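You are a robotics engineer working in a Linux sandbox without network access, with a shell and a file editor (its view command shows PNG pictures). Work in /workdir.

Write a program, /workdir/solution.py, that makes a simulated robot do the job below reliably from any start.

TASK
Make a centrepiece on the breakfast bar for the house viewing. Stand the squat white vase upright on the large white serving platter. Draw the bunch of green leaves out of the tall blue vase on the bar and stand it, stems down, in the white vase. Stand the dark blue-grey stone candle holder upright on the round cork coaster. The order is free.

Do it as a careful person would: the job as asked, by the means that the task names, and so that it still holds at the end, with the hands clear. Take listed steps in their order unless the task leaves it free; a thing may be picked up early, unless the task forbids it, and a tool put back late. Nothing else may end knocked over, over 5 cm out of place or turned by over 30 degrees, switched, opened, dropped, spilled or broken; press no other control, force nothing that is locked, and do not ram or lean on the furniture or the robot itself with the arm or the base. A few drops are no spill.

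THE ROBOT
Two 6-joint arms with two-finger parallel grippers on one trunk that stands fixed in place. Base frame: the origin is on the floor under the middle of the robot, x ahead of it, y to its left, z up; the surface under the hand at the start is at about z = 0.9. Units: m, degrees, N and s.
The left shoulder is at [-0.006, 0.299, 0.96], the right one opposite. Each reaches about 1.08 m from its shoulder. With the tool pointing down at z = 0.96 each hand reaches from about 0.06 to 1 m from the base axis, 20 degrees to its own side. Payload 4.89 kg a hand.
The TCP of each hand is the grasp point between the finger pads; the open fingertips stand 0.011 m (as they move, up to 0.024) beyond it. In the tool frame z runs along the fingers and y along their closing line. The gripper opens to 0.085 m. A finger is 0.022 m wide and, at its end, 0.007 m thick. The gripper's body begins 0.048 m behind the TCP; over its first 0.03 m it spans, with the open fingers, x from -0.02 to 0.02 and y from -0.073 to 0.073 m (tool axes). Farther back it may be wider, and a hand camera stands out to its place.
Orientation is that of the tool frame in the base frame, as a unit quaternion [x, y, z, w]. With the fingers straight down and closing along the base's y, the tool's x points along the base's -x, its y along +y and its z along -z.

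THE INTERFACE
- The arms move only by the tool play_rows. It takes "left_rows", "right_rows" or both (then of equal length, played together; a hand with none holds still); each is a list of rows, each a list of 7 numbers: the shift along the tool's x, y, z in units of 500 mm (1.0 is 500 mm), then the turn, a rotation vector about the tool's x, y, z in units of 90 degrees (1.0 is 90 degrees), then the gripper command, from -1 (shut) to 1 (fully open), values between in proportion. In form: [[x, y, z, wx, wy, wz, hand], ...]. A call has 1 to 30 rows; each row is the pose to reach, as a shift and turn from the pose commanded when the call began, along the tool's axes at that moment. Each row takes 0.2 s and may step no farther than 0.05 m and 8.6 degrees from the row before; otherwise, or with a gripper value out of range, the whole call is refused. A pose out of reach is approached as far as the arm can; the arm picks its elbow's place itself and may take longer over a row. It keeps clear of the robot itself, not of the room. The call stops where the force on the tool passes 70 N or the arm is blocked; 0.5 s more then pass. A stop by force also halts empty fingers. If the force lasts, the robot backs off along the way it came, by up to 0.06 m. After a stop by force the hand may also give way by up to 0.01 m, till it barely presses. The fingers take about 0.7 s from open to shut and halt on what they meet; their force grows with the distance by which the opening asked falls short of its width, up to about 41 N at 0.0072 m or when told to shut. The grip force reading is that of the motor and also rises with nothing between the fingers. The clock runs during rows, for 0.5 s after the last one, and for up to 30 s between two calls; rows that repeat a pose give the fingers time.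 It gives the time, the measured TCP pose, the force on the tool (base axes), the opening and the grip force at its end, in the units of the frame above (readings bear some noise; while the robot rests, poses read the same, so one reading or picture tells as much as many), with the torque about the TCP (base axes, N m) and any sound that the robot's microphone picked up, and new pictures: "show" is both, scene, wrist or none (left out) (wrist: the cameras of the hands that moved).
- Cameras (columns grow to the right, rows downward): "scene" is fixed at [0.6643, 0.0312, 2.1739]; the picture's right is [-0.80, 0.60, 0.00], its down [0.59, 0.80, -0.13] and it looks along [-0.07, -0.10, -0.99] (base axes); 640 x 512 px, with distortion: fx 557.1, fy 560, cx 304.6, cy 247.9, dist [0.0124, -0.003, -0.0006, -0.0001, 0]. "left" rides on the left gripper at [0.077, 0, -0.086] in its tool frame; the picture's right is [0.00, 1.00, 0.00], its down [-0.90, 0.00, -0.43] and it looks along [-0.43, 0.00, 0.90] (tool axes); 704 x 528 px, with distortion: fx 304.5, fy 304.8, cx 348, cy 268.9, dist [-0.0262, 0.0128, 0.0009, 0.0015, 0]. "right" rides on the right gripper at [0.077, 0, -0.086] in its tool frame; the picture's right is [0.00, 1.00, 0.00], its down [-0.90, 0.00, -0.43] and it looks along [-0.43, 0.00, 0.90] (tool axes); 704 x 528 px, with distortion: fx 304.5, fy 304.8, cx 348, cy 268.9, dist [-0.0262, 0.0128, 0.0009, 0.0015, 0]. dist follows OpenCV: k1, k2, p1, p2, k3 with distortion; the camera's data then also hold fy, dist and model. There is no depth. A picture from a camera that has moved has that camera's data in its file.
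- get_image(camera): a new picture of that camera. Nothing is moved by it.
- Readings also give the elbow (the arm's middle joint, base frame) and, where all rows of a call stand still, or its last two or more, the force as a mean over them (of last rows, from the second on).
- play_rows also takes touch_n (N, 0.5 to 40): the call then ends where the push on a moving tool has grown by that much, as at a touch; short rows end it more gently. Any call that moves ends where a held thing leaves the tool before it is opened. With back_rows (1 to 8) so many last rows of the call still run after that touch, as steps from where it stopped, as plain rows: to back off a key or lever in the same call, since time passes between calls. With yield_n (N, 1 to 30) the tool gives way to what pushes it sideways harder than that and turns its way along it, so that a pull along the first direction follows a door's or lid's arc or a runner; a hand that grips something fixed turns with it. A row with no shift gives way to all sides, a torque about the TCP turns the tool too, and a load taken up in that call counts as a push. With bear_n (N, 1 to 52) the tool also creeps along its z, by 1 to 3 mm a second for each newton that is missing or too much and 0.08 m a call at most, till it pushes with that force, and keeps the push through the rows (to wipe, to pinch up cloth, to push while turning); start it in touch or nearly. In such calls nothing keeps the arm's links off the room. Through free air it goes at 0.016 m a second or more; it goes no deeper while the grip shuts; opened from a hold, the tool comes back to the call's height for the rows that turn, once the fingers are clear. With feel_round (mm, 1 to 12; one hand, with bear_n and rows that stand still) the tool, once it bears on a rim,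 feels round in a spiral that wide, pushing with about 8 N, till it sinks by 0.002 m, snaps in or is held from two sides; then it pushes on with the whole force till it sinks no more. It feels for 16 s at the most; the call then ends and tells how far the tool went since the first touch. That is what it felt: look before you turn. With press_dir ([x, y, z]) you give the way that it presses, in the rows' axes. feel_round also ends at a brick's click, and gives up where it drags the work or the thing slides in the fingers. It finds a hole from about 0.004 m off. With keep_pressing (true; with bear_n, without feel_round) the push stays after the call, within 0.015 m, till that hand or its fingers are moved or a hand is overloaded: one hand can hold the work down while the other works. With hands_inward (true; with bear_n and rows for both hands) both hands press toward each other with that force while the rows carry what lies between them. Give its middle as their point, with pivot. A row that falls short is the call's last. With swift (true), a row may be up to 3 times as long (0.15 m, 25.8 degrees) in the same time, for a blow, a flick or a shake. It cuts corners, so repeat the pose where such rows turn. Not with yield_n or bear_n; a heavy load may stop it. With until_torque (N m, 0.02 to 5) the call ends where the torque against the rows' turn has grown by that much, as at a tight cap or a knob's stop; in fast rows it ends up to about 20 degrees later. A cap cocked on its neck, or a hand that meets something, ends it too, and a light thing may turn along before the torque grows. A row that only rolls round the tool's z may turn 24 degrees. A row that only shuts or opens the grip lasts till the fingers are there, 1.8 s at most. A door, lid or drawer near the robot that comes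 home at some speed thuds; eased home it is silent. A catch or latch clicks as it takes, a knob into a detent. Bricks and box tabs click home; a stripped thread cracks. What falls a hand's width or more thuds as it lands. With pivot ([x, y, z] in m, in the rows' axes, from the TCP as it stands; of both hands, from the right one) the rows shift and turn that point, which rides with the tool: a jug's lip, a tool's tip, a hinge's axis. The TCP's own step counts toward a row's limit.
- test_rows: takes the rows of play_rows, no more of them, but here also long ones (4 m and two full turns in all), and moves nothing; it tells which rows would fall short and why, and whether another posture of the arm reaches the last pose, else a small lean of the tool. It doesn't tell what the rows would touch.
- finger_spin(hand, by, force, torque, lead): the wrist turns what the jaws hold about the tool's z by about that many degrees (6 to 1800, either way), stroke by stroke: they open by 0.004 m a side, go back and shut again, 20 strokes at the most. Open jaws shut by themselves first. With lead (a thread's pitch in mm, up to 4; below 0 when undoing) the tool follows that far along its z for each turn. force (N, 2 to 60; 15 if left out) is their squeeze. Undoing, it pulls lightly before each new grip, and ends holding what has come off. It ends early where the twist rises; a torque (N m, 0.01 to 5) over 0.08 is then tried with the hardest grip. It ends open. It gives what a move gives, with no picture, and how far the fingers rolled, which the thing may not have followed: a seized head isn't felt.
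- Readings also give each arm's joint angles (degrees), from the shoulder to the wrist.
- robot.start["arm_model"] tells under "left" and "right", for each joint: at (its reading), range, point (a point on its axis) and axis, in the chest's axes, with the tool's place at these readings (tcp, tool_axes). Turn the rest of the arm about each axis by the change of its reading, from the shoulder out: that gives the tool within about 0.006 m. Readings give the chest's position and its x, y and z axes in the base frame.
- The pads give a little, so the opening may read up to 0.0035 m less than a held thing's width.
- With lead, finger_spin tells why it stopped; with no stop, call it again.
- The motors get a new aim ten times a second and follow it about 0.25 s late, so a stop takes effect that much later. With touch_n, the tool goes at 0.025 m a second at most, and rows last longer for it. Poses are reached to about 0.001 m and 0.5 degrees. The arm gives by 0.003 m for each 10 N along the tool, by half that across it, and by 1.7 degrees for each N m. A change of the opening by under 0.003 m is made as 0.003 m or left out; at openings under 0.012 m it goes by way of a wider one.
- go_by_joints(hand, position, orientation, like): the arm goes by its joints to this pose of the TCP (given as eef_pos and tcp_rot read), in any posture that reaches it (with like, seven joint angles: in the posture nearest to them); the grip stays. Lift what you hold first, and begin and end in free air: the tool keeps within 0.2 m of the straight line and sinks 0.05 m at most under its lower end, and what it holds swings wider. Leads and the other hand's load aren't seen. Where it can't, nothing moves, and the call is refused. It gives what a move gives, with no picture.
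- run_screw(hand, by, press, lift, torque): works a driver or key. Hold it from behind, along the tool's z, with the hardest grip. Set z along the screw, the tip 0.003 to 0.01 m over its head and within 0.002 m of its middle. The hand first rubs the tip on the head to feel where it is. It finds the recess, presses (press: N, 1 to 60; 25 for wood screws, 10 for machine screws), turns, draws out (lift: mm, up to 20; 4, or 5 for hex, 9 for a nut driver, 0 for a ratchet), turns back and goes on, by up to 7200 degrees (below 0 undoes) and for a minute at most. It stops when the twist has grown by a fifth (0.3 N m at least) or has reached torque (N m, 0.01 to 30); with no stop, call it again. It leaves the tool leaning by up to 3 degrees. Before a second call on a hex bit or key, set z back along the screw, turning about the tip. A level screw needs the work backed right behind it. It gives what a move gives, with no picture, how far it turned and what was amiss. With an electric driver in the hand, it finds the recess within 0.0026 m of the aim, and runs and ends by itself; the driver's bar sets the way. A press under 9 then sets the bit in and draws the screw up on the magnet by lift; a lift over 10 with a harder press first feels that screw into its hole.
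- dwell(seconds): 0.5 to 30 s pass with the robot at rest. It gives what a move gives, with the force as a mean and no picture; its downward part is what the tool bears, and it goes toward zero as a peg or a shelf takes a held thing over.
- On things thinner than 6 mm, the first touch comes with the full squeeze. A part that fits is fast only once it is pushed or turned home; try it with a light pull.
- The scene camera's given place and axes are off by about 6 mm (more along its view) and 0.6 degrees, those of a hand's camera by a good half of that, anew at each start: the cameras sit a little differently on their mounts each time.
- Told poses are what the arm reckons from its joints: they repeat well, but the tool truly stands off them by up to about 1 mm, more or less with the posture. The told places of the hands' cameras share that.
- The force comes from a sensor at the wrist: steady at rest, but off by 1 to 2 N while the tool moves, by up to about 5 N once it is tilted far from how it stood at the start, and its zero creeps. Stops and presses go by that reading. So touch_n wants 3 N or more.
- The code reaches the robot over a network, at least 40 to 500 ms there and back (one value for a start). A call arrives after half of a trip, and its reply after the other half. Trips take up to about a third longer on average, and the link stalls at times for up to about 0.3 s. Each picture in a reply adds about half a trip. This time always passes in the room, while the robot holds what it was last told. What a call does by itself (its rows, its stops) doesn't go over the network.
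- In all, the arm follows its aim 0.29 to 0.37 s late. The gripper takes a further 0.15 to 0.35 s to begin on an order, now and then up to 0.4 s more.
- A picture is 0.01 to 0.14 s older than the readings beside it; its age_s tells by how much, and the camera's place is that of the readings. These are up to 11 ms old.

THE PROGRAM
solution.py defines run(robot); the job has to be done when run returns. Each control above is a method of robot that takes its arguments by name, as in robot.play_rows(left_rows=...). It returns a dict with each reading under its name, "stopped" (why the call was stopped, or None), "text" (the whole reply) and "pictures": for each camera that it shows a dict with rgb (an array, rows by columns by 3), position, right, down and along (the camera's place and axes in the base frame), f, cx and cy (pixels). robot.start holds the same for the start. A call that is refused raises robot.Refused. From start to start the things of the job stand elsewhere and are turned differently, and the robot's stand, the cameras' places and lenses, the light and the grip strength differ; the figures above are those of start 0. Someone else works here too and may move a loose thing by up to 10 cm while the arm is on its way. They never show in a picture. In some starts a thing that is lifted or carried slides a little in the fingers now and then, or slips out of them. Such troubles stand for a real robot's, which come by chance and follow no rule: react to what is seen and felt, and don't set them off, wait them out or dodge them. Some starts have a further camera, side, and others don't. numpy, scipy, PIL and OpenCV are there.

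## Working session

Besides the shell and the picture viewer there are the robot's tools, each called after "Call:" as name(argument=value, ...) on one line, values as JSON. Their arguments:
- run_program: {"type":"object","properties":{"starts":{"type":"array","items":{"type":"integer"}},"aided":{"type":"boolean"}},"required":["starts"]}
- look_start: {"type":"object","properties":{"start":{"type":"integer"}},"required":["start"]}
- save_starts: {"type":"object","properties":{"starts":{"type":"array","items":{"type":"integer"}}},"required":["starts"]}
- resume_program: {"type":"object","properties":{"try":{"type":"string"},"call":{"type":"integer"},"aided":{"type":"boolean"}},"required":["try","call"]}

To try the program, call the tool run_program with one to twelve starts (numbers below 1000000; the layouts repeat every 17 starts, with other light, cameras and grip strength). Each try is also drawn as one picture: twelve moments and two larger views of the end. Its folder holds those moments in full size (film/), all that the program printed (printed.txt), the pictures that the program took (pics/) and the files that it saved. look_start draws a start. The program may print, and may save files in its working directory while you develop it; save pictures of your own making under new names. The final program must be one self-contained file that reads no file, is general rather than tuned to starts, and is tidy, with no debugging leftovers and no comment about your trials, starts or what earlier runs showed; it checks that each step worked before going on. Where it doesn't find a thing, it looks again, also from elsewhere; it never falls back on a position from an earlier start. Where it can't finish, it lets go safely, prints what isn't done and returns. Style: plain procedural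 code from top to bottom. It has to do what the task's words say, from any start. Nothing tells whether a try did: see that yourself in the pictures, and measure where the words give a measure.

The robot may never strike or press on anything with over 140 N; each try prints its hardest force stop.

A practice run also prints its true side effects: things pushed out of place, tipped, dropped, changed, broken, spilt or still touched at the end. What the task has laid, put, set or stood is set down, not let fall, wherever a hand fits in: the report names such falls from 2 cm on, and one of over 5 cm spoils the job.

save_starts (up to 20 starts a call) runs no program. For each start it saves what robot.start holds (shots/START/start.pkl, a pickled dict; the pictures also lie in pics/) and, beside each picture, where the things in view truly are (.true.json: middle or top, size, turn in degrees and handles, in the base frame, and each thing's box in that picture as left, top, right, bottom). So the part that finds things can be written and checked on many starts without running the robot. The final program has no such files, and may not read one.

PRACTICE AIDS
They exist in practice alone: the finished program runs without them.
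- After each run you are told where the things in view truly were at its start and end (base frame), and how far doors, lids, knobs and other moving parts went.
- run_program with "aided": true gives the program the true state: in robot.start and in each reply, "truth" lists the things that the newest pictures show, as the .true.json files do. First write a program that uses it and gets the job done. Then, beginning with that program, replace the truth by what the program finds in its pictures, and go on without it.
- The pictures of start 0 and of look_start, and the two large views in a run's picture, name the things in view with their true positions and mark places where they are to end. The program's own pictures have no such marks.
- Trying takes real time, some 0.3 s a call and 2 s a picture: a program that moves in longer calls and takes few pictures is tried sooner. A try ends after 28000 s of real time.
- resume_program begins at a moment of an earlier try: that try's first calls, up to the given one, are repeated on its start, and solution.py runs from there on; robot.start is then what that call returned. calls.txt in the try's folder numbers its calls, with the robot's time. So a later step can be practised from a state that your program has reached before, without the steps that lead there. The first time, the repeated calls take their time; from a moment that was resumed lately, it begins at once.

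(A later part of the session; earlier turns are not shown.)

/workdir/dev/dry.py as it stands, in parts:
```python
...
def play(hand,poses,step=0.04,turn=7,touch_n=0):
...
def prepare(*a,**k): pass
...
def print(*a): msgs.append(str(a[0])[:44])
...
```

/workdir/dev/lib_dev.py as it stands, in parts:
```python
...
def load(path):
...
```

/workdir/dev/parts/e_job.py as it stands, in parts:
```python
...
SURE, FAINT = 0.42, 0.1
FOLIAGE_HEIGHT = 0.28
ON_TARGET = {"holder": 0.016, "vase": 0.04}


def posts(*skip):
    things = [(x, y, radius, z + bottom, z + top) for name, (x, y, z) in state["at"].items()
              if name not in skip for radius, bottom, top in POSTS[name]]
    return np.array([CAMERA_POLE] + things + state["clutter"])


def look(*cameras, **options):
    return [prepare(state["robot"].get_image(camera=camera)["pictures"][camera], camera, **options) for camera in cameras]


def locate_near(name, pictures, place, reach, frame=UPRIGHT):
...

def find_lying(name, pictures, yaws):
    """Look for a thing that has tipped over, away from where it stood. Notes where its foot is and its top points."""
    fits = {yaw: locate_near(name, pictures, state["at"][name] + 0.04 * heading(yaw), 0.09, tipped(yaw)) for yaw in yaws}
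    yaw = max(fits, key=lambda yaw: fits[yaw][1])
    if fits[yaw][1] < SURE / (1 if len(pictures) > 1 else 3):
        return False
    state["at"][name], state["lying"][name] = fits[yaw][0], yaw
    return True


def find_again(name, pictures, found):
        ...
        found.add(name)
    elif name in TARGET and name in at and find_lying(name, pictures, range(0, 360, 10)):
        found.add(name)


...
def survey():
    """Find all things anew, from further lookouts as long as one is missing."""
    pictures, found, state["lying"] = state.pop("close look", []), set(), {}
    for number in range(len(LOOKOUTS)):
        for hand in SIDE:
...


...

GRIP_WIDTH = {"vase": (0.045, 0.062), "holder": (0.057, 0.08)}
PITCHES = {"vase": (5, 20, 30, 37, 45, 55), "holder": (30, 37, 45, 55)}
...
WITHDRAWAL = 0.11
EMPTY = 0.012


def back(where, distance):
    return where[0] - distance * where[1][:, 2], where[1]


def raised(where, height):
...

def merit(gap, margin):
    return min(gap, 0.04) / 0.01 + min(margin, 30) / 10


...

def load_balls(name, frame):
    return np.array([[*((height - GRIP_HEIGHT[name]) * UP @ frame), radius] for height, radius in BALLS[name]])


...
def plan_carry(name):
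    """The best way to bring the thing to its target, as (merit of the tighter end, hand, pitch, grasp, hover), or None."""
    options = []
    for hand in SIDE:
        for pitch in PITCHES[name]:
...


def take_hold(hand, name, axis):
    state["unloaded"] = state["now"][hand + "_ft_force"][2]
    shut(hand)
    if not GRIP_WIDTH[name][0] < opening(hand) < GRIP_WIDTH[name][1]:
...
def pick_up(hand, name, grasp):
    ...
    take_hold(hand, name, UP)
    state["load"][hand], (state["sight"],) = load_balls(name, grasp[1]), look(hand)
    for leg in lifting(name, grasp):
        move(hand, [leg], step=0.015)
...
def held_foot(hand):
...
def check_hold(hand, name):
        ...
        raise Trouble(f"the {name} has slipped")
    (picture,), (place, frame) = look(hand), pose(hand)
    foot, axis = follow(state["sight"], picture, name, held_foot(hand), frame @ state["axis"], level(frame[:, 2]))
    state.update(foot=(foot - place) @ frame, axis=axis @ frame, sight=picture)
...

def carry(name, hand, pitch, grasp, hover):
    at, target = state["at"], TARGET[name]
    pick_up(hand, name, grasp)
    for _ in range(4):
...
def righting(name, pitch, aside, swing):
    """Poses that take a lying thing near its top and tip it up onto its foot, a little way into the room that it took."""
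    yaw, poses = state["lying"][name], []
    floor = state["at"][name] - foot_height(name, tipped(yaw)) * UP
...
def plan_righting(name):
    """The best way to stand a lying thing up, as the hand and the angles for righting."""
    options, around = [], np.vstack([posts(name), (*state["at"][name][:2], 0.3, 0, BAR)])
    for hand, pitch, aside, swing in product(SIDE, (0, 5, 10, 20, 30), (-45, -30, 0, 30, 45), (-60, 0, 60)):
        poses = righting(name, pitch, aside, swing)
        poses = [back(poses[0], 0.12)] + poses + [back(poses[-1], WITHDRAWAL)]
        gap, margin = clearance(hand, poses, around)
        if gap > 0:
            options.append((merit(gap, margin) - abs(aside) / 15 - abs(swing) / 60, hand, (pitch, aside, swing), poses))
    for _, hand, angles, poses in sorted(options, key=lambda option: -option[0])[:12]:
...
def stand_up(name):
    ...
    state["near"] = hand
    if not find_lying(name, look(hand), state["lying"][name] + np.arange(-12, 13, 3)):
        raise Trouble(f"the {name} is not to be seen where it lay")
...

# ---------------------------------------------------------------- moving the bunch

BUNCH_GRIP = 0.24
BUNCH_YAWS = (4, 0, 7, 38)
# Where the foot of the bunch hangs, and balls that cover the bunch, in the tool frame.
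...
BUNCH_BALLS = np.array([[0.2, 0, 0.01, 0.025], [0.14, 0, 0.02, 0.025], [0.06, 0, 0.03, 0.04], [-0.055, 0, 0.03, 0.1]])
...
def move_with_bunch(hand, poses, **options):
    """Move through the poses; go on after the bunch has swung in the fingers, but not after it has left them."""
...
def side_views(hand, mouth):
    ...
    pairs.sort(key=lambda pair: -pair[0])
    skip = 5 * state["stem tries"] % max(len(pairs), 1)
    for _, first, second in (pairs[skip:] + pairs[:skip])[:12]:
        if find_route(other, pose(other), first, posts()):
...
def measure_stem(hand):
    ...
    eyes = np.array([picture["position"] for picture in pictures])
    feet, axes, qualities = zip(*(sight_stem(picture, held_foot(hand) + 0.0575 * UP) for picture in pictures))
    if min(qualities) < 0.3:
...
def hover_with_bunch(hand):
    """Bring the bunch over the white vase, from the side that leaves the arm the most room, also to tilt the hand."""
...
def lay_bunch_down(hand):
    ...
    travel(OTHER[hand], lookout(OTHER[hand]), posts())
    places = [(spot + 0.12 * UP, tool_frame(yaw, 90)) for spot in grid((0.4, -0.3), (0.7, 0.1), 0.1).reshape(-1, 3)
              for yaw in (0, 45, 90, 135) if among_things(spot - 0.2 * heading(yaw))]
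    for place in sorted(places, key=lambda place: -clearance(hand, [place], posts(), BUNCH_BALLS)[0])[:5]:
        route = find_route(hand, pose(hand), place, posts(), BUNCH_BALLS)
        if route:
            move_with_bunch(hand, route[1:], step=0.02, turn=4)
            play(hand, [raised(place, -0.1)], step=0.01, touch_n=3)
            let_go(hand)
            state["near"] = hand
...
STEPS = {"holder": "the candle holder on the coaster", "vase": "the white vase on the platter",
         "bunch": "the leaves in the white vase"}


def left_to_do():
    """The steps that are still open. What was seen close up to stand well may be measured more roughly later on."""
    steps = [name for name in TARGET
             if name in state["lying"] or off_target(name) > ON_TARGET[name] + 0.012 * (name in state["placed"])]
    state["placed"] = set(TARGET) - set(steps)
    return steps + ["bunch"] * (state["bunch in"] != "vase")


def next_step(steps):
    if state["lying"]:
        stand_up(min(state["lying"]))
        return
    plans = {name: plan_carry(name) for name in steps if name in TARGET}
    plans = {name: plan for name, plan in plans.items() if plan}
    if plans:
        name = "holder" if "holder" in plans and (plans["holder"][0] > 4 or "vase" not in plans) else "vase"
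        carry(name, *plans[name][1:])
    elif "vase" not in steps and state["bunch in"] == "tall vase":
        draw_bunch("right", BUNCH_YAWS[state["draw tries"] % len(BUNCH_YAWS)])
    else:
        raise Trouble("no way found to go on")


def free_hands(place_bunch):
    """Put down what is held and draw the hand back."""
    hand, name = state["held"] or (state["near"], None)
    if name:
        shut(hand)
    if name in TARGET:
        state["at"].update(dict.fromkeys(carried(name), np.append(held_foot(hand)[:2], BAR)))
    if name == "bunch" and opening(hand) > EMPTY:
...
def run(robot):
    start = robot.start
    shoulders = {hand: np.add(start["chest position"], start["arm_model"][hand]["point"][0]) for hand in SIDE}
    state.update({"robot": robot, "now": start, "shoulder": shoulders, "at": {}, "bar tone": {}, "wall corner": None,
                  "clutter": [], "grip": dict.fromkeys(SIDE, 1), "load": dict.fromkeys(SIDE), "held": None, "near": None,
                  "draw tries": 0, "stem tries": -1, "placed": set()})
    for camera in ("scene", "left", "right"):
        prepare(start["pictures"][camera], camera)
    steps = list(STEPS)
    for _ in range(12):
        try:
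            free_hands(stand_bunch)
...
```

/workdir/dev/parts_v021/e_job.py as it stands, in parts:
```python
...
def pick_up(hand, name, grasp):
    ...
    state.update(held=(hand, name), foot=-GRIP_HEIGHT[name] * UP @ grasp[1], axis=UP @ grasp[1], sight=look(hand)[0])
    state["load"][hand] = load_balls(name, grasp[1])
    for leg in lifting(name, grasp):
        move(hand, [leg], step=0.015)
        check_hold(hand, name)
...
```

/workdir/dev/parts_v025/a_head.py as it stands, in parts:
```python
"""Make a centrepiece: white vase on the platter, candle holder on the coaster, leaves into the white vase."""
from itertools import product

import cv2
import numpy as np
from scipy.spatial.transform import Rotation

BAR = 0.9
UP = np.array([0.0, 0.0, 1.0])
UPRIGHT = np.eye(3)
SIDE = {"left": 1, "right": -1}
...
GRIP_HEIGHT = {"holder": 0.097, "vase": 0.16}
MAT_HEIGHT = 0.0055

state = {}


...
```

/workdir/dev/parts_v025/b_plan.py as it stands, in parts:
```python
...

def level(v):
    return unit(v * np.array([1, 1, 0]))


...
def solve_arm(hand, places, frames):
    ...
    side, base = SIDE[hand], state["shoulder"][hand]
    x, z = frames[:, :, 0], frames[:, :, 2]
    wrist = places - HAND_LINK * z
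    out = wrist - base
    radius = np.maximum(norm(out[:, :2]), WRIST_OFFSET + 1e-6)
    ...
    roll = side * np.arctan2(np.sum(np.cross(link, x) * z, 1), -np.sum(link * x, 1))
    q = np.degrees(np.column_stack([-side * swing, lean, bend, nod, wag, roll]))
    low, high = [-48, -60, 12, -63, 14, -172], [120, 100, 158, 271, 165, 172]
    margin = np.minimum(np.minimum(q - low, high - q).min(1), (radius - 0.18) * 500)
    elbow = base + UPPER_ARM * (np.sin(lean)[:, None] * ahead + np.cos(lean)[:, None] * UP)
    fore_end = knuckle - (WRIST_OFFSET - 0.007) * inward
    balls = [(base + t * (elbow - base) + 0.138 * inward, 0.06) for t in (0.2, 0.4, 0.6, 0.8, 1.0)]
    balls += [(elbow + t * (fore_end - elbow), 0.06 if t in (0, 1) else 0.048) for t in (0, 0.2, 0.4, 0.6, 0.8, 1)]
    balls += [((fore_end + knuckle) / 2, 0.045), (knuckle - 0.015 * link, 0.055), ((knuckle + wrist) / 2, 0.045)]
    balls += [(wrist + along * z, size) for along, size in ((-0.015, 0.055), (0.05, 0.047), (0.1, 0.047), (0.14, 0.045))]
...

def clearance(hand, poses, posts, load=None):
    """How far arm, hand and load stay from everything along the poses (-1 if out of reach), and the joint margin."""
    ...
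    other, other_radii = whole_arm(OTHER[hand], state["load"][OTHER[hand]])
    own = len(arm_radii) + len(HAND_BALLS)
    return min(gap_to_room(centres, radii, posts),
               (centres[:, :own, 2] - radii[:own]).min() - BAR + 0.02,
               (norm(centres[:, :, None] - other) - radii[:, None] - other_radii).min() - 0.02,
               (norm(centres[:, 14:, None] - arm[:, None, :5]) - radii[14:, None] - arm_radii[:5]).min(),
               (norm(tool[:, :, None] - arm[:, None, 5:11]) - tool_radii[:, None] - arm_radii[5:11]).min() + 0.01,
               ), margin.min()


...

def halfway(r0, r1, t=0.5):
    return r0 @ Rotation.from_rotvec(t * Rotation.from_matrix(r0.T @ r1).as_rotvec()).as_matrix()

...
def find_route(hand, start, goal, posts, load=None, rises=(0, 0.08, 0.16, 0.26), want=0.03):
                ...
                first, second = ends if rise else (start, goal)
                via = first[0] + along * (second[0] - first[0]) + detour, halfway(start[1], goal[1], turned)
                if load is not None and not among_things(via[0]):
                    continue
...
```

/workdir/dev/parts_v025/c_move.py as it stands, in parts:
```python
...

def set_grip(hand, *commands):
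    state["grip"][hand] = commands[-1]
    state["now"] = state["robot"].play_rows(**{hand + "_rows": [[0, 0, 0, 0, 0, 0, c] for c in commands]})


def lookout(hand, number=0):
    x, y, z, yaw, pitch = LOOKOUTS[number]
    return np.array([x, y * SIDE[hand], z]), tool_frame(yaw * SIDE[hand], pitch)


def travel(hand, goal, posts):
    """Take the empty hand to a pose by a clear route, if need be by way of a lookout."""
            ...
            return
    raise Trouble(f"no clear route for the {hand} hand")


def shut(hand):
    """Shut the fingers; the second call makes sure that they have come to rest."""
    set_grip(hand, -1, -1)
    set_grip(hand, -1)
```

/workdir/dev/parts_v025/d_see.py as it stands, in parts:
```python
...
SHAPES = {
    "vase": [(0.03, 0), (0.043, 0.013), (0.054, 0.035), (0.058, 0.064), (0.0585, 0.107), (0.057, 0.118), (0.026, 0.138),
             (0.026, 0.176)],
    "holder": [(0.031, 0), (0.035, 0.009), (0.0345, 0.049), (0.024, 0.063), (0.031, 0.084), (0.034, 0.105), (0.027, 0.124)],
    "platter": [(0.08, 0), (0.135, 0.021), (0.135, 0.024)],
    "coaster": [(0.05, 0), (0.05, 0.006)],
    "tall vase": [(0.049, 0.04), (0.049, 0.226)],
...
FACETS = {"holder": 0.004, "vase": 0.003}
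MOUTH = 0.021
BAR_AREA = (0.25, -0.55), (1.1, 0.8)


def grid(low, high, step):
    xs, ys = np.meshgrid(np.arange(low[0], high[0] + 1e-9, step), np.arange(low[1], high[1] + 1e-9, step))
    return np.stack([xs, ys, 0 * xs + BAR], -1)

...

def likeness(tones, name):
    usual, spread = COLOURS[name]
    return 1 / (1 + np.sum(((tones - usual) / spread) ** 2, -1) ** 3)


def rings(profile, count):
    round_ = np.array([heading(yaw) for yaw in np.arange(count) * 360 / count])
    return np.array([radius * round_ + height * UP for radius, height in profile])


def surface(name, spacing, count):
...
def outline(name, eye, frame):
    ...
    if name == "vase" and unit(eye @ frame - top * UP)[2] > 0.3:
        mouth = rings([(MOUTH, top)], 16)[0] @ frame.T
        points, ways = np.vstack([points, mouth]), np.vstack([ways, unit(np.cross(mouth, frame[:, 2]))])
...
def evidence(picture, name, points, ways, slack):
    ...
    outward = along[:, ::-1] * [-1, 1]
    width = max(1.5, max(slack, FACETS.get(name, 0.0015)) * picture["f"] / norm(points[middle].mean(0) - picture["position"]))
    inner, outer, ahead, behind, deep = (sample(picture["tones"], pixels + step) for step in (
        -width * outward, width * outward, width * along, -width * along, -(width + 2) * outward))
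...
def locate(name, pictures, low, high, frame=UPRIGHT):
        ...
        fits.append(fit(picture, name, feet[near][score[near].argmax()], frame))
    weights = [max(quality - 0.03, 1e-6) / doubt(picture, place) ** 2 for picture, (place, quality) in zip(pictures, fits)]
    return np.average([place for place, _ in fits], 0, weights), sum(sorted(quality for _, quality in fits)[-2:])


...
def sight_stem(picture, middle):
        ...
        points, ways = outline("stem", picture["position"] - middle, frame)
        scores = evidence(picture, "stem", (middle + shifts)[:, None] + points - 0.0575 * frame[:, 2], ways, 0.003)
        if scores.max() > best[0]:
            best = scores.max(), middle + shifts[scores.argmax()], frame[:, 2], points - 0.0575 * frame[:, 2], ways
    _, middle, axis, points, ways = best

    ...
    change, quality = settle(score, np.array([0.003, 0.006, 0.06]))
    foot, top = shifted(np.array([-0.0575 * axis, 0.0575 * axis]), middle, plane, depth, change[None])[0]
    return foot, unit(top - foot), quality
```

```bash
cd /workdir; cat > dev/t43.py <<'E'
import re,glob,numpy as np
rows=[]
for f in sorted(glob.glob('/workdir/runs/02[025]_*/log.txt')+glob.glob('/workdir/runs/019_*/log.txt')):
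    last={};plan={};cur=None
    for l in open(f):
        m=re.match(r'\s+# locate (vase|holder) \[.*?\] err \[(-?\d+), (-?\d+)\] q (\S+) \[(.*)\]',l)
        if m:
            e=np.array([int(m[2]),int(m[3])]);n=len(m[5].split(','))
            if n>=3: last[m[1]]=e;cur=None
            elif n==1 and m[1] in plan:
                if cur is None: cur=[f.split('/')[-2],m[1],plan[m[1]][0],[last[m[1]]@plan[m[1]][1]]];rows.append(cur)
                cur[3].append(e@plan[m[1]][1])
        m=re.match(r'\s+# plan_carry (\w+) \S+ (\w+) p(\d+) y(-?\d+)',l)
        if m: y=np.radians(int(m[4]));plan[m[1]]=(int(m[3]),np.array([np.cos(y),np.sin(y)]))
        if 'sight_stem' in l: plan={}
for n in ('holder','vase'):
  for p in sorted({r[2] for r in rows if r[1]==n}):
    E=np.array([r[3] for r in rows if r[1]==n and r[2]==p and len(r[3])==4])
    E=E[np.abs(E).max(1)<25] if len(E) else E
    if len(E): print(n,p,len(E),'mean',E.mean(0).round(1),'sd',E.std(0).round(1),'| rms mean4',np.sqrt((E.mean(1)**2).mean()).round(1),'max',np.abs(E.mean(1)).max().round(1),'| half',np.sqrt(((E@[.5,1/6,1/6,1/6])**2).mean()).round(1),np.abs(E@[.5,1/6,1/6,1/6]).max().round(1))
E
python3 dev/t43.py; grep "# locate holder\|plan_carry" runs/025_start120/log.txt | head -12
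```

```text
holder 30 6 mean [-1.6 -8.  -5.6 -6.5] sd [3.3 5.7 6.1 5.5] | rms mean4 7.3 max 15.1 | half 6.0 12.9
holder 37 4 mean [-3.8 -3.6 -4.  -1.1] sd [3.9 2.1 2.1 1.5] | rms mean4 3.8 max 5.5 | half 4.3 6.6
holder 45 6 mean [ 0.6  1.6  0.  -1.2] sd [3.5 5.6 4.9 5.1] | rms mean4 4.6 max 9.2 | half 4.3 8.4
vase 37 2 mean [4.8 5.5 6.1 4.5] sd [0.2 3.6 5.2 4.5] | rms mean4 6.2 max 8.6 | half 5.6 7.4
vase 45 10 mean [-0.9  2.4  2.4  2. ] sd [3.  3.2 2.3 2.5] | rms mean4 2.5 max 4.6 | half 2.0 3.7
   # locate holder [676, -269, 900] err [-8, 3] q 0.79 [0.28, 0.37, 0.42]
   # plan_carry holder 7.0 right p30 y-30 y70
   # plan_carry vase 7.0 left p45 y-100 y-100
   # locate holder [668, -260, 900] err [-16, 12] q 0.42 [0.42]
   # locate holder [671, -261, 900] err [-13, 11] q 0.39 [0.39]
   # locate holder [672, -262, 900] err [-12, 10] q 0.36 [0.36]
   # locate holder [391, 512, 906] err [-7, -6] q 0.73 [0.35, 0.37, 0.17, 0.0]
   # plan_carry vase 7.0 left p45 y-100 y-100
   # locate holder [401, 523, 906] err [3, 5] q 0.55 [0.0, 0.37, 0.18, 0.0]
   # locate holder [401, 523, 905] err [3, 5] q 0.51 [0.0, 0.36, 0.14, 0.0]
```

```bash
cd /workdir/dev; python3 - <<'E'
p='parts/b_plan.py';s=open(p).read()
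s=s.replace("""    balls += [(elbow + t * (fore_end - elbow), 0.06 if t in (0, 1) else 0.048) for t in (0, 0.2, 0.4, 0.6, 0.8, 1)]
""","""    balls += [(elbow, 0.06)] + [(elbow + t * (fore_end - elbow), 0.048) for t in (0.2, 0.4, 0.6, 0.8)] + [(fore_end, 0.072)]
""")
s=s.replace("(centres[:, :own, 2] - radii[:own]).min() - BAR + 0.02,","(centres[:, 5:own, 2] - radii[5:own]).min() - BAR,")
open(p,'w').write(s)
p='parts/e_job.py';s=open(p).read()
s=s.replace("""def back(where, distance):
    return where[0] - distance * where[1][:, 2], where[1]
""","""def back(where, distance):
    \"\"\"The pose drawn back along the fingers, but never downward.\"\"\"
    return where[0] + distance * np.maximum(-where[1][:, 2], [-1, -1, 0]), where[1]
""")
s=s.replace("""    options, around = [], np.vstack([posts(name), (*state["at"][name][:2], 0.3, 0, BAR)])
""","""    options = []
""").replace("gap, margin = clearance(hand, poses, around)\n        if gap > 0:\n            options.append((merit(gap, margin) - abs(aside)","gap, margin = clearance(hand, poses, posts(name))\n        if gap > 0:\n            options.append((merit(gap, margin) - abs(aside)")
open(p,'w').write(s)
E
diff parts/e_job.py parts_v025/e_job.py
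ls /tmp/clut.pkl; (timeout 550 python3 dry.py 0 2 > o.txt 2>&1 &) ; timeout 550 python3 dry.py 2 4 > o2.txt 2>&1; sleep 5; cut -c1-220 o.txt | head -20; cut -c1-220 o2.txt | head -20
```

```text
140,141c140
<     """The pose drawn back along the fingers, but never downward."""
<     return where[0] + distance * np.maximum(-where[1][:, 2], [-1, -1, 0]), where[1]
---
>     return where[0] - distance * where[1][:, 2], where[1]
353c352
<     options = []
---
>     options, around = [], np.vstack([posts(name), (*state["at"][name][:2], 0.3, 0, BAR)])
357c356
<         gap, margin = clearance(hand, poses, posts(name))
---
>         gap, margin = clearance(hand, poses, around)
/tmp/clut.pkl
seed 0 over
seed 1 over
ring share 0.0812722176066475
seed 2 over
seed 3 over
ring share 0.04182218764921151
```

```bash
cd /workdir; cat > dev/msgs.py <<'E'
import pickle,glob,re,sys,collections
C=collections.defaultdict(set)
for pre in sys.argv[1:]:
  for f in glob.glob(f'/workdir/runs/{pre}*/replies.pkl'):
    R=pickle.load(open(f,'rb'))
    for k,r in R.items():
        if k==0: continue
        for l in r.get('text','').split('\n'):
            if l.startswith(('left_','right_','time_s','chest')) or not l.strip(): continue
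            C[re.sub(r'-?\d+(\.\d+)?','#',l)[:150]].add(f.split('/')[-2])
for k,v in sorted(C.items(),key=lambda kv:-len(kv[1])): print(len(v),k,sorted(v)[:4] if len(v)<8 else '')
E
python3 dev/msgs.py 019 020 022 024 025 | cut -c1-260 | head -40; python3 dev/t35.py 2>&1 | tail -8 | cut -c1-200
```

```text
56 left joints allow a turn about the tool's z of: [#, #] 
56 right joints allow a turn about the tool's z of: [#, #] 
56 taken 
55 stopped in row # (right hand): the force on the tool changed by as much as was asked; the commanded pose now lies on the row's line, as far along as t 
51 stopped in row # (left hand): the force on the tool changed by as much as was asked; the commanded pose now lies on the row's line, as far along as th 
6 stopped in row # (left hand): the held thing left the tool; the commanded pose is now the measured one ['020_start42', '020_start43', '020_start8', '022_start110']
5 the right forearm leant on something, up to # N ['019_start40', '019_start41', '020_start45', '022_start110']
3 hardest press of base, trunk or arm so far: # N ['019_start41', '020_start45', '022_start110']
1 stops so far: # ['025_start125']
1 stopped in row # (right hand): the arm was blocked; the commanded pose is now the measured one ['025_start125']
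1 stopped in row # (right hand): the held thing left the tool; the commanded pose is now the measured one ['025_start131']
Traceback (most recent call last):
  File "/workdir/dev/t35.py", line 12, in <module>
    rng=np.random.default_rng(int(sys.argv[1]));res={}
                                  ~~~~~~~~^^^
IndexError: list index out of range
```

```bash
cd /workdir; cat runs/01[5-9]*/printed.txt runs/02[0125]*/printed.txt | sed 's/[0-9.]\+/#/g;s/the //g' | cut -c1-44 | sort | uniq -c | sort -rn | head -30; grep -B3 -A8 "left the tool" runs/025_start131/log.txt | grep -v get_image | cut -c1-170 | head -20; cat dev/sum.py; cat dev/build.sh; cat dev/parts/y_drop.py
```

```text
     58 The centrepiece is done#
     29 not found standing on bar: bunch
     24 holder has moved by # m
     18 no clear route back to tall vase
     11 left hand was stopped: stopped in row # (lef
      9 no way found to go on
      9 done
      8 Not done, or not seen to be done: leaves in 
      6 vase has moved by # m
      6 bunch was stopped: stopped in row # (right h
      5 holder has slipped
      4 vase is not to be seen where it was
      4 test: unmeasured return
      4 no clear route for bunch
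      3 fingers did not close round whole bunch
      2 right hand was stopped: stopped in row # (ri
      2 not found on bar: vase
      2 not done
      1 stem is not to be seen where it should be
      1 stem does not go into tall vase
      1 right hand fell short
      1 no clear route for left hand
      1 bunch has slipped out of fingers
      1 CRASH
16 34.3 play right 5 [0.6899, -0.3188, 1.0419] F [0.3, 3.0, -1.2] w 0.0669 0.0   
      true stone candle holder [0.685, -0.317, 0.962] -70.0 0 0.9
   !! the holder has slipped
17 34.9 play right 2 [0.6904, -0.3193, 1.0398] F [0.7, 2.4, -1.7] w 0.0563 0.4   stopped in row 1 (right hand): the held thing left the tool; the commanded pose is now th
18 36.6 play right 1 [0.6913, -0.3193, 1.0448] F [3.7, 2.2, 8.3] w 0.0 28.3   
      true stone candle holder [0.668, -0.315, 0.962] -68.0 0 0.9
19 38.8 play right 2 [0.6914, -0.3193, 1.0447] F [0.6, 2.4, -1.5] w 0.0208 0.1   
20 40.7 play right 5 [0.6907, -0.3191, 1.07] F [0.2, 2.7, -1.7] w 0.0208 0.0   
21 42.8 play right 2 [0.6907, -0.3191, 1.0698] F [0.2, 2.2, -1.7] w 0.0851 0.1   
22 45.1 play right 7 [0.6121, -0.3195, 1.1469] F [0.3, 2.3, -1.3] w 0.0851 0.1   
24 46.7 play left 2 [0.4202, 0.3798, 1.38] F [0.4, 1.2, 0.0] w 0.0851 0.0   
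--
      true stone candle holder [0.67, -0.311, 0.962] -67.0 0 0.9
37 77.2 play right 1 [0.6766, -0.3139, 0.9972] F [1.0, 1.3, 2.4] w 0.0672 37.7   
39 79.6 play right 5 [0.6767, -0.3128, 1.0393] F [-0.3, 1.5, -1.2] w 0.0568 0.0   stopped in row 5 (right hand): the held thing left the tool; the commanded pose is now t
      true stone candle holder [0.669, -0.311, 0.962] -63.0 0 0.9
   !! the right hand was stopped: stopped in row 5 (right hand): the held thing left the tool; the commanded pose is now the measured one
40 80.9 play right 2 [0.678, -0.3127, 1.0442] F [4.3, 1.6, 8.2] w 0.0 27.7   
      true stone candle holder [0.654, -0.31, 0.962] -63.0 0 0.9
41 82.0 play right 1 [0.6781, -0.3127, 1.0441] F [4.7, 1.4, 7.9] w 0.0 27.5   
"""sum.py run-prefix: one line per try from the aided log"""
import sys,glob,re,numpy as np
for d in sorted(glob.glob(f'/workdir/runs/{sys.argv[1]}*'),key=lambda x:(x.split('/')[-1][:3],int(x.split('start')[-1]))):
    T={};T0={};mx={};msg=[];F=0;t=0
    for l in open(d+'/log.txt'):
        m=re.match(r'\s+true (.*) (\[.*\]) (\S+) (\S+) (\S+)',l)
        if m:
            n=m[1].split()[-1] if m[1]!='tall vase' else 'tall';T[n]=np.array(eval(m[2]));T0.setdefault(n,T[n]);T[n+'t']=eval(m[4]) or 0;mx[n]=max(mx.get(n,0),T[n+'t'])
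        if '!!' in l and 'is done' not in l: msg.append(l.strip()[7:45])
        if 'heard' in l: msg.append('HEARD')
        m=re.match(r'\d+ (\S+) play',l)
        if m: t=m[1]
    o=lambda a,b:round(np.linalg.norm((a-b)[:2])*1000)
    print(d.split('/')[-1],t,'holder',o(T['holder'],T['coaster']),'vase',o(T['vase'],T['platter']),'bunch',o(T['bunch'],T['vase']),T['bunch'][2],T['buncht'],'| tilt max',*[f'{k[0]}{mx.get(k)}' for k in ('holder','vase','tall','bunch')],'| moved',*[f'{k}{o(T[k],T0[k])}' for k in ('coaster','platter','tall','tealight') if k in T and o(T[k],T0[k])>2],msg or '')
#!/bin/bash
cd /workdir/dev/parts; cat a_head.py b_plan.py c_move.py d_see.py e_job.py > ../../solution.py
[ "$1" = final ] || cat z_wrap.py >> ../../solution.py
python3 -m py_compile ../../solution.py && rm -rf ../../__pycache__

import os as _os
_bring=bring
_rs=np.random.default_rng(int.from_bytes(_os.urandom(4),'little'))
_DROP={'name':_rs.choice(['vase','vase','holder']),'r':_rs.uniform(0.07,0.16),'far':_rs.random()<0.5}
class _Stop(BaseException): pass
def bring(hand,name,hover):
    if _DROP['name']!=name: return _bring(hand,name,hover)
    _DROP['name']=None
    c=state['at']['platter'];p=pose(hand)[0]
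    way=level(hover[0]-c) if name=='holder' and _DROP['far'] else level(p-c)
    goal=np.append((c+_DROP['r']*way)[:2],hover[0][2]),halfway(pose(hand)[1],hover[1])
    _bring(hand,name,goal)
    set_grip(hand,1,1)
    move(hand,[raised(pose(hand),0.04)]);shut(hand)
    raise Trouble(f"DROP {name} {_DROP['r']:.3f}")
class _Stop(BaseException): pass
def draw_bunch(*a): raise _Stop
_run2=run
def run(robot):
    try: _run2(robot)
    except _Stop: pass
```

```bash
cd /workdir/dev; cp -r parts parts_v026pre; ./build.sh final; awk 'length>120{print FILENAME":"FNR": "length}' parts/[a-e]_*.py; python3 -m pyflakes ../solution.py 2>&1 | head; python3 -m pycodestyle --max-line-length=120 ../solution.py 2>&1 | head -3; python3 - <<'E'
import ast,re,collections
s=open('/workdir/solution.py').read()
t=ast.parse(s)
names=collections.Counter(n.id for n in ast.walk(t) if isinstance(n,ast.Name))
for n in t.body:
    if isinstance(n,ast.FunctionDef):
        if names[n.name]==0: print('unused fn',n.name)
        loc=collections.Counter(x.id for x in ast.walk(n) if isinstance(x,ast.Name) and isinstance(x.ctx,ast.Load))
        for a in n.args.args:
            if loc[a.arg]==0: print('unused arg',n.name,a.arg)
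        for x in ast.walk(n):
            if isinstance(x,ast.Name) and isinstance(x.ctx,ast.Store) and loc[x.id]==0 and x.id!='_': print('unused var',n.name,x.id)
    if isinstance(n,ast.Assign):
        for x in ast.walk(n.targets[0]):
            if isinstance(x,ast.Name) and names[x.id]<2: print('unused const',x.id)
print(sorted(set(re.findall(r'state\["([a-z ]+)"\]',s))))
print([n.name for n in t.body if isinstance(n,ast.FunctionDef) and not ast.get_docstring(n)])
E
```

```text
parts/b_plan.py:75: 124
parts/b_plan.py:77: 121
parts/d_see.py:9: 124
parts/d_see.py:148: 126
parts/d_see.py:225: 123
parts/e_job.py:28: 122
parts/e_job.py:41: 121
parts/e_job.py:205: 123
parts/e_job.py:340: 122
parts/e_job.py:575: 121
python3.13: No module named pyflakes
python3.13: No module named pycodestyle
unused fn run
['at', 'axis', 'bar tone', 'bunch in', 'close look', 'clutter', 'draw tries', 'foot', 'grip', 'held', 'load', 'lying', 'near', 'now', 'placed', 'robot', 'shoulder', 'sight', 'stem tries', 'unloaded', 'wall corner']
['norm', 'unit', 'heading', 'level', 'bearing', 'hand_balls', 'halfway', 'pose', 'opening', 'set_grip', 'lookout', 'grid', 'likeness', 'rings', 'posts', 'look', 'locate_near', 'off_target', 'raised', 'merit', 'turn_between', 'load_balls', 'take_hold', 'bears_weight', 'held_foot', 'carry', 'next_step', 'run']
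```

```bash
cd /workdir/dev; python3 - <<'E'
def edit(p,pairs):
    s=open(p).read()
    for a,b in pairs:
        assert s.count(a)==1,(p,s.count(a),a)
        s=s.replace(a,b)
    open(p,'w').write(s)

edit('parts/a_head.py',[
('''"""Make a centrepiece: white vase on the platter, candle holder on the coaster, leaves into the white vase."""
''','''"""Make a centrepiece: white vase on the platter, candle holder on the coaster, leaves into the white vase.

The job goes in rounds. Each round frees the hands, finds all things anew in the pictures and takes one open step.
A step that goes amiss raises Trouble and is planned again in the next round.
A pose is a pair of a place and a frame (a rotation matrix), both in the base frame. Lengths are in metres.
"""
'''),
('BAR = 0.9\n','BAR = 0.9  # the height of the bar\'s top\n'),
('MAT_HEIGHT = 0.0055\n','MAT_HEIGHT = 0.0055  # how far the coaster and the well of the platter raise what stands on them\n'),
('state = {}\n','state = {}  # all that the program keeps in mind; see begin()\n'),
])

edit('parts/b_plan.py',[
('''    balls += [(elbow, 0.06)] + [(elbow + t * (fore_end - elbow), 0.048) for t in (0.2, 0.4, 0.6, 0.8)] + [(fore_end, 0.072)]
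    balls += [((fore_end + knuckle) / 2, 0.045), (knuckle - 0.015 * link, 0.055), ((knuckle + wrist) / 2, 0.045)]
    balls += [(wrist + along * z, size) for along, size in ((-0.015, 0.055), (0.05, 0.047), (0.1, 0.047), (0.14, 0.045))]
    return q, margin, np.stack([b[0] for b in balls], 1), np.array([b[1] for b in balls])


HAND_BALLS''','''    balls += [(elbow, 0.06), *((elbow + t * (fore_end - elbow), 0.048) for t in (0.2, 0.4, 0.6, 0.8))]
    balls += [(fore_end, 0.072), ((fore_end + knuckle) / 2, 0.045)]
    balls += [(knuckle - 0.015 * link, 0.055), ((knuckle + wrist) / 2, 0.045)]
    balls += [(wrist + t * z, size) for t, size in ((-0.015, 0.055), (0.05, 0.047), (0.1, 0.047), (0.14, 0.045))]
    return q, margin, np.stack([centre for centre, _ in balls], 1), np.array([size for _, size in balls])


# Which of the arm's balls cover the upper arm and the forearm, and where those of the hand's shaft begin.
UPPER, FORE, SHAFT = slice(0, 5), slice(5, 11), 14
# Balls (x, y, z, radius) that cover the open gripper and its camera, in the tool frame.
HAND_BALLS'''),
('''    own = len(arm_radii) + len(HAND_BALLS)
    return min(gap_to_room(centres, radii, posts),
               (centres[:, 5:own, 2] - radii[5:own]).min() - BAR,
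               (norm(centres[:, :, None] - other) - radii[:, None] - other_radii).min() - 0.02,
               (norm(centres[:, 14:, None] - arm[:, None, :5]) - radii[14:, None] - arm_radii[:5]).min(),
               (norm(tool[:, :, None] - arm[:, None, 5:11]) - tool_radii[:, None] - arm_radii[5:11]).min() + 0.01,
               ), margin.min()
''','''    over_bar = slice(FORE.start, len(arm_radii) + len(HAND_BALLS))
    gaps = [gap_to_room(centres, radii, posts),
            (centres[:, over_bar, 2] - radii[over_bar]).min() - BAR,
            gap_between(centres, radii, other[None], other_radii) - 0.02,
            gap_between(centres[:, SHAFT:], radii[SHAFT:], arm[:, UPPER], arm_radii[UPPER]),
            gap_between(tool, tool_radii, arm[:, FORE], arm_radii[FORE]) + 0.01]
    return min(gaps), margin.min()
'''),
('''def clearance(hand, poses''','''def gap_between(centres, radii, others, other_radii):
    """Least distance between two sets of balls, each given for all moments of a move."""
    return (norm(centres[:, :, None] - others[:, None]) - radii[:, None] - other_radii).min()


def clearance(hand, poses'''),
('''def level(v):
''','''def level(v):
    """The level direction of v."""
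'''),
('''def halfway(r0, r1, t=0.5):
''','''def turned_partway(r0, r1, t):
'''),
('''                via = first[0] + along * (second[0] - first[0]) + detour, halfway(start[1], goal[1], turned)
''','''                via = first[0] + along * (second[0] - first[0]) + detour, turned_partway(start[1], goal[1], turned)
'''),
('''    x, z = frames[:, :, 0], frames[:, :, 2]
    wrist = places''','''    x, z = frames[:, :, 0], frames[:, :, 2]

    wrist = places'''),
('''    q = np.degrees(np.column_stack([-side * swing, lean, bend, nod, wag, roll]))
''','''    q = np.degrees(np.column_stack([-side * swing, lean, bend, nod, wag, roll]))

'''),
('''(radius - 0.18) * 500)
''','''(radius - 0.18) * 500)

'''),
])

edit('parts/c_move.py',[
('''def set_grip(hand, *commands):
    state["grip"][hand] = commands[-1]
    state["now"] = state["robot"].play_rows(**{hand + "_rows": [[0, 0, 0, 0, 0, 0, c] for c in commands]})

''','''def set_grip(hand, *commands):
    state["grip"][hand] = commands[-1]
    state["now"] = state["robot"].play_rows(**{hand + "_rows": [[0, 0, 0, 0, 0, 0, c] for c in commands]})


def shut(hand):
    """Shut the fingers; the second call makes sure that they have come to rest."""
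    set_grip(hand, -1, -1)
    set_grip(hand, -1)

'''),
('''    raise Trouble(f"no clear route for the {hand} hand")


def shut(hand):
    """Shut the fingers; the second call makes sure that they have come to rest."""
    set_grip(hand, -1, -1)
    set_grip(hand, -1)
''','''    raise Trouble(f"no clear route for the {hand} hand")
'''),
('\n# ---------------------------------------------------------------- moving','\n\n# ---------------------------------------------------------------- moving'),
])

edit('parts/d_see.py',[
('''    "vase": [(0.03, 0), (0.043, 0.013), (0.054, 0.035), (0.058, 0.064), (0.0585, 0.107), (0.057, 0.118), (0.026, 0.138),
             (0.026, 0.176)],
    "holder": [(0.031, 0), (0.035, 0.009), (0.0345, 0.049), (0.024, 0.063), (0.031, 0.084), (0.034, 0.105), (0.027, 0.124)],
''','''    "vase": [(0.03, 0), (0.043, 0.013), (0.054, 0.035), (0.058, 0.064), (0.0585, 0.107), (0.057, 0.118),
             (0.026, 0.138), (0.026, 0.176)],
    "holder": [(0.031, 0), (0.035, 0.009), (0.0345, 0.049), (0.024, 0.063), (0.031, 0.084), (0.034, 0.105),
               (0.027, 0.124)],
'''),
('''MOUTH = 0.021
''','''MOUTH_RADIUS = 0.021
'''),
('rings([(MOUTH, top)], 16)','rings([(MOUTH_RADIUS, top)], 16)'),
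('''def grid(low, high, step):
''','''def grid(low, high, step):
    """Places on the bar between two corners."""
'''),
('''def likeness(tones, name):
''','''def likeness(tones, name):
    """From 0 to 1, how much the tones are those of the thing."""
'''),
('''def rings(profile, count):
    round_ = np.array([heading(yaw) for yaw in np.arange(count) * 360 / count])
    return np.array([radius * round_ + height * UP for radius, height in profile])
''','''def rings(profile, count):
    """A ring of points for each radius and height of a profile."""
    circle = np.array([heading(yaw) for yaw in np.arange(count) * 360 / count])
    return np.array([radius * circle + height * UP for radius, height in profile])
'''),
('''    width = max(1.5, max(slack, FACETS.get(name, 0.0015)) * picture["f"] / norm(points[middle].mean(0) - picture["position"]))
''','''    distance = norm(points[middle].mean(0) - picture["position"])
    width = max(1.5, max(slack, FACETS.get(name, 0.0015)) * picture["f"] / distance)
'''),
('''    weights = [max(quality - 0.03, 1e-6) / doubt(picture, place) ** 2 for picture, (place, quality) in zip(pictures, fits)]
    return np.average([place for place, _ in fits], 0, weights), sum(sorted(quality for _, quality in fits)[-2:])
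''','''    places, qualities = zip(*fits)
    weights = [max(quality - 0.03, 1e-6) / doubt(picture, place) ** 2
               for picture, place, quality in zip(pictures, places, qualities)]
    return np.average(places, 0, weights), sum(sorted(qualities)[-2:])
'''),
('''MOUTH_RADIUS = 0.021
''','''MOUTH_RADIUS = 0.021
HALF_STEM = SHAPES["stem"][-1][1] / 2
'''),
('''        scores = evidence(picture, "stem", (middle + shifts)[:, None] + points - 0.0575 * frame[:, 2], ways, 0.003)
        if scores.max() > best[0]:
            best = scores.max(), middle + shifts[scores.argmax()], frame[:, 2], points - 0.0575 * frame[:, 2], ways
''','''        points = points - HALF_STEM * frame[:, 2]
        scores = evidence(picture, "stem", (middle + shifts)[:, None] + points, ways, 0.003)
        if scores.max() > best[0]:
            best = scores.max(), middle + shifts[scores.argmax()], frame[:, 2], points, ways
'''),
('np.array([-0.0575 * axis, 0.0575 * axis])','np.array([-axis, axis]) * HALF_STEM'),
])

edit('parts/e_job.py',[
('''def posts(*skip):
''','''def posts(*skip):
    """Upright cylinders that cover all that the arms have to keep clear of, but for the things named."""
'''),
('''    return [prepare(state["robot"].get_image(camera=camera)["pictures"][camera], camera, **options) for camera in cameras]
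''','''    """New pictures from the cameras."""
    get_image = state["robot"].get_image
    return [prepare(get_image(camera=camera)["pictures"][camera], camera, **options) for camera in cameras]
'''),
('''def find_lying(name, pictures, yaws):
    """Look for a thing that has tipped over, away from where it stood. Notes where its foot is and its top points."""
    fits = {yaw: locate_near(name, pictures, state["at"][name] + 0.04 * heading(yaw), 0.09, tipped(yaw)) for yaw in yaws}
    yaw = max(fits, key=lambda yaw: fits[yaw][1])
    if fits[yaw][1] < SURE / (1 if len(pictures) > 1 else 3):
        return False
''','''def find_lying(name, pictures, yaws, needed):
    """Look for a thing that has tipped over, away from where it stood. Notes where its foot is and its top points."""
    stood = state["at"][name]
    fits = {yaw: locate_near(name, pictures, stood + 0.04 * heading(yaw), 0.09, tipped(yaw)) for yaw in yaws}
    yaw = max(fits, key=lambda yaw: fits[yaw][1])
    if fits[yaw][1] < needed:
        return False
'''),
('find_lying(name, pictures, range(0, 360, 10))','find_lying(name, pictures, range(0, 360, 10), SURE)'),
('''    if not find_lying(name, look(hand), state["lying"][name] + np.arange(-12, 13, 3)):''','''    if not find_lying(name, look(hand), state["lying"][name] + np.arange(-12, 13, 3), FAINT):'''),
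('''    pictures, found, state["lying"] = state.pop("close look", []), set(), {}
''','''    pictures, found = state["close look"], set()
    state["close look"], state["lying"] = [], {}
'''),
('''FOLIAGE_HEIGHT = 0.28
ON_TARGET''','''FOLIAGE_HEIGHT = 0.28
# How far from the middle of its target a thing may stand.
ON_TARGET'''),
('''GRIP_WIDTH = {"vase"''','''# The openings that tell of a good grip, the pitches to try, and how far past a thing's axis the fingers reach.
GRIP_WIDTH = {"vase"'''),
('''EMPTY = 0.012
''','''EMPTY = 0.012  # an opening below this holds nothing of any size
'''),
('''def merit(gap, margin):
''','''def merit(gap, margin):
    """How good a way is, by its clearance and its joint margin."""
'''),
('''def load_balls(name, frame):
''','''def load_balls(name, frame):
    """Balls that cover the thing in the hand, in the tool frame."""
'''),
('''    """The best way to bring the thing to its target, as (merit of the tighter end, hand, pitch, grasp, hover), or None."""
''','''    """The best way to bring the thing to its target, as (least merit, hand, pitch, grasp, hover), or None."""
'''),
('''def take_hold(hand, name, axis):
''','''def take_hold(hand, name, axis):
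    """Shut the fingers on a thing whose axis points as given, and check the grip."""
'''),
('''    state["load"][hand], (state["sight"],) = load_balls(name, grasp[1]), look(hand)
''','''    state["load"][hand] = load_balls(name, grasp[1])
    state["sight"] = look(hand)[0]
'''),
('''    (picture,), (place, frame) = look(hand), pose(hand)
''','''    picture = look(hand)[0]
    place, frame = pose(hand)
'''),
('''def carry(name, hand, pitch, grasp, hover):
''','''def carry(name, hand, pitch, grasp, hover):
    """Take the thing, bring it over its target, following that if it has moved, and stand it there."""
'''),
('''    """Poses that take a lying thing near its top and tip it up onto its foot, a little way into the room that it took."""
''','''    """Poses that take a lying thing near its top and tip it up onto its foot, within the room that it took."""
'''),
('''BUNCH_GRIP = 0.24
''','''# The height over the bar at which the bunch is pinched, and the sides from which to try that in turn.
BUNCH_GRIP = 0.24
'''),
('''    skip = 5 * state["stem tries"] % max(len(pairs), 1)
''','''    skip = 5 * (state["stem tries"] - 1) % max(len(pairs), 1)
'''),
('held_foot(hand) + 0.0575 * UP','held_foot(hand) + HALF_STEM * UP'),
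('''    places = [(spot + 0.12 * UP, tool_frame(yaw, 90)) for spot in grid((0.4, -0.3), (0.7, 0.1), 0.1).reshape(-1, 3)
              for yaw in (0, 45, 90, 135) if among_things(spot - 0.2 * heading(yaw))]
    for place in sorted(places, key=lambda place: -clearance(hand, [place], posts(), BUNCH_BALLS)[0])[:5]:
        route = find_route(hand, pose(hand), place, posts(), BUNCH_BALLS)
        if route:
            move_with_bunch(hand, route[1:], step=0.02, turn=4)
            play(hand, [raised(place, -0.1)], step=0.01, touch_n=3)
''','''    poses = [(spot + 0.12 * UP, tool_frame(yaw, 90)) for spot in grid((0.4, -0.3), (0.7, 0.1), 0.1).reshape(-1, 3)
             for yaw in (0, 45, 90, 135) if among_things(spot - 0.2 * heading(yaw))]
    for over in sorted(poses, key=lambda over: -clearance(hand, [over], posts(), BUNCH_BALLS)[0])[:5]:
        route = find_route(hand, pose(hand), over, posts(), BUNCH_BALLS)
        if route:
            move_with_bunch(hand, route[1:], step=0.02, turn=4)
            play(hand, [raised(over, -0.1)], step=0.01, touch_n=3)
'''),
('''         "bunch": "the leaves in the white vase"}
''','''         "bunch": "the leaves in the white vase"}
ROUNDS = 12


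def begin(robot):
    """Set up the state, and learn from the first pictures how the bare bar looks to each camera."""
    start = robot.start
    state.update({
        "robot": robot,
        "now": start,                    # the latest readings
        "shoulder": {hand: np.add(start["chest position"], start["arm_model"][hand]["point"][0]) for hand in SIDE},
        "grip": dict.fromkeys(SIDE, 1),  # the latest order to each gripper
        "load": dict.fromkeys(SIDE),     # balls that cover what each hand carries
        "near": None,                    # the hand that stands at a thing and has to draw back from it
        "held": None,                    # the hand that holds a thing, and the thing
        "foot": None,                    # the held thing's foot, in the tool frame
        "axis": None,                    # the held thing's axis, in the tool frame
        "sight": None,                   # the latest picture of the held thing
        "unloaded": 0.0,                 # the upward force on the hand before it took the thing
        "close look": [],                # the picture taken on leaving a thing
        "bar tone": {},
        "wall corner": None,
        "clutter": [],                   # cylinders that cover what else stands on the bar
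        "at": {},                        # the place of each thing's foot
        "lying": {},                     # for each thing that has tipped over, the yaw to which its top points
        "placed": set(),                 # the things last seen on their targets
        "bunch in": None,
        "draw tries": 0,
        "stem tries": 0,
    })
    for camera in ("scene", "left", "right"):
        prepare(start["pictures"][camera], camera)
'''),
('''def next_step(steps):
''','''def next_step(steps):
    """Take one of the open steps. The holder goes first where it has room, the bunch only once its vase is in place."""
'''),
('''    """Put down what is held and draw the hand back."""
''','''    """Put down what is held, the bunch by the function given, and draw the hand back."""
'''),
('''    start = robot.start
    shoulders = {hand: np.add(start["chest position"], start["arm_model"][hand]["point"][0]) for hand in SIDE}
    state.update({"robot": robot, "now": start, "shoulder": shoulders, "at": {}, "bar tone": {}, "wall corner": None,
                  "clutter": [], "grip": dict.fromkeys(SIDE, 1), "load": dict.fromkeys(SIDE), "held": None, "near": None,
                  "draw tries": 0, "stem tries": -1, "placed": set()})
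    for camera in ("scene", "left", "right"):
        prepare(start["pictures"][camera], camera)
    steps = list(STEPS)
    for _ in range(12):
''','''    begin(robot)
    steps = list(STEPS)
    for _ in range(ROUNDS):
'''),
])
E
sed -i 's/halfway(pose(hand)\[1\],hover\[1\])/turned_partway(pose(hand)[1],hover[1],0.5)/' parts/y_drop.py
./build.sh final; awk 'length>120{print FILENAME":"FNR": "length}' parts/[a-e]_*.py; wc ../solution.py; timeout 500 python3 dry.py 1 2 2>&1 | cut -c1-200 | head
```

```text
 1256  7676 59677 ../solution.py
seed 1 over
ring share 0.09628546199922051
```

```bash
cd /workdir/dev; cat > parts/y_test.py <<'E'

import os as _os
_rs=np.random.default_rng(int.from_bytes(_os.urandom(4),'little'))
ON_TARGET['holder']=9
if _MODE=='A':
    _N=[int(_rs.integers(1,4))]
    _shut=shut
    def shut(hand):
        _shut(hand)
        if state['near']==hand and not state['held'] and pose(hand)[0][2]>1.12 and _N[0]>0:
            _N[0]-=1
            raise Trouble('TEST bad grip')
if _MODE=='B':
    ROUNDS=4
    def stand_bunch(hand):
        hover_with_bunch(hand)
        raise Trouble('TEST give up')
if _MODE=='C':
    _ns=next_step
    def next_step(steps):
        if 'vase' not in steps or 'bunch' in steps: return _ns(steps)
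        return _ns(steps)
    _carry=carry
    _ONCE=[1]
    def carry(name,hand,pitch,grasp,hover):
        _carry(name,hand,pitch,grasp,hover)
    _sd=set_down
    def set_down(hand,name):
        if name=='vase' and _ONCE[0] and opening(hand)>EMPTY:
            _ONCE[0]=0;p,f=pose(hand)
            move(hand,[(p+0.035*heading(_rs.uniform(0,360)),f)],step=0.015)
            ON_TARGET['vase']=0.06
        _sd(hand,name)
    _sb=stand_bunch
    def stand_bunch(hand):
        _sb(hand);ON_TARGET['vase']=0.008;state['placed']=set()
    _pu=pick_up
    def pick_up(hand,name,grasp):
        _pu(hand,name,grasp)
        if state['bunch in']=='vase': ON_TARGET['vase']=0.04
E
cat > bt.sh <<'E'
#!/bin/bash
cd /workdir/dev/parts; (cat a_head.py b_plan.py c_move.py d_see.py e_job.py; echo "_MODE='$1'"; cat y_test.py z_wrap.py) > ../../solution.py
python3 -m py_compile ../../solution.py && rm -rf ../../__pycache__
E
chmod +x bt.sh; ./bt.sh A
```

```text
(no output)
```

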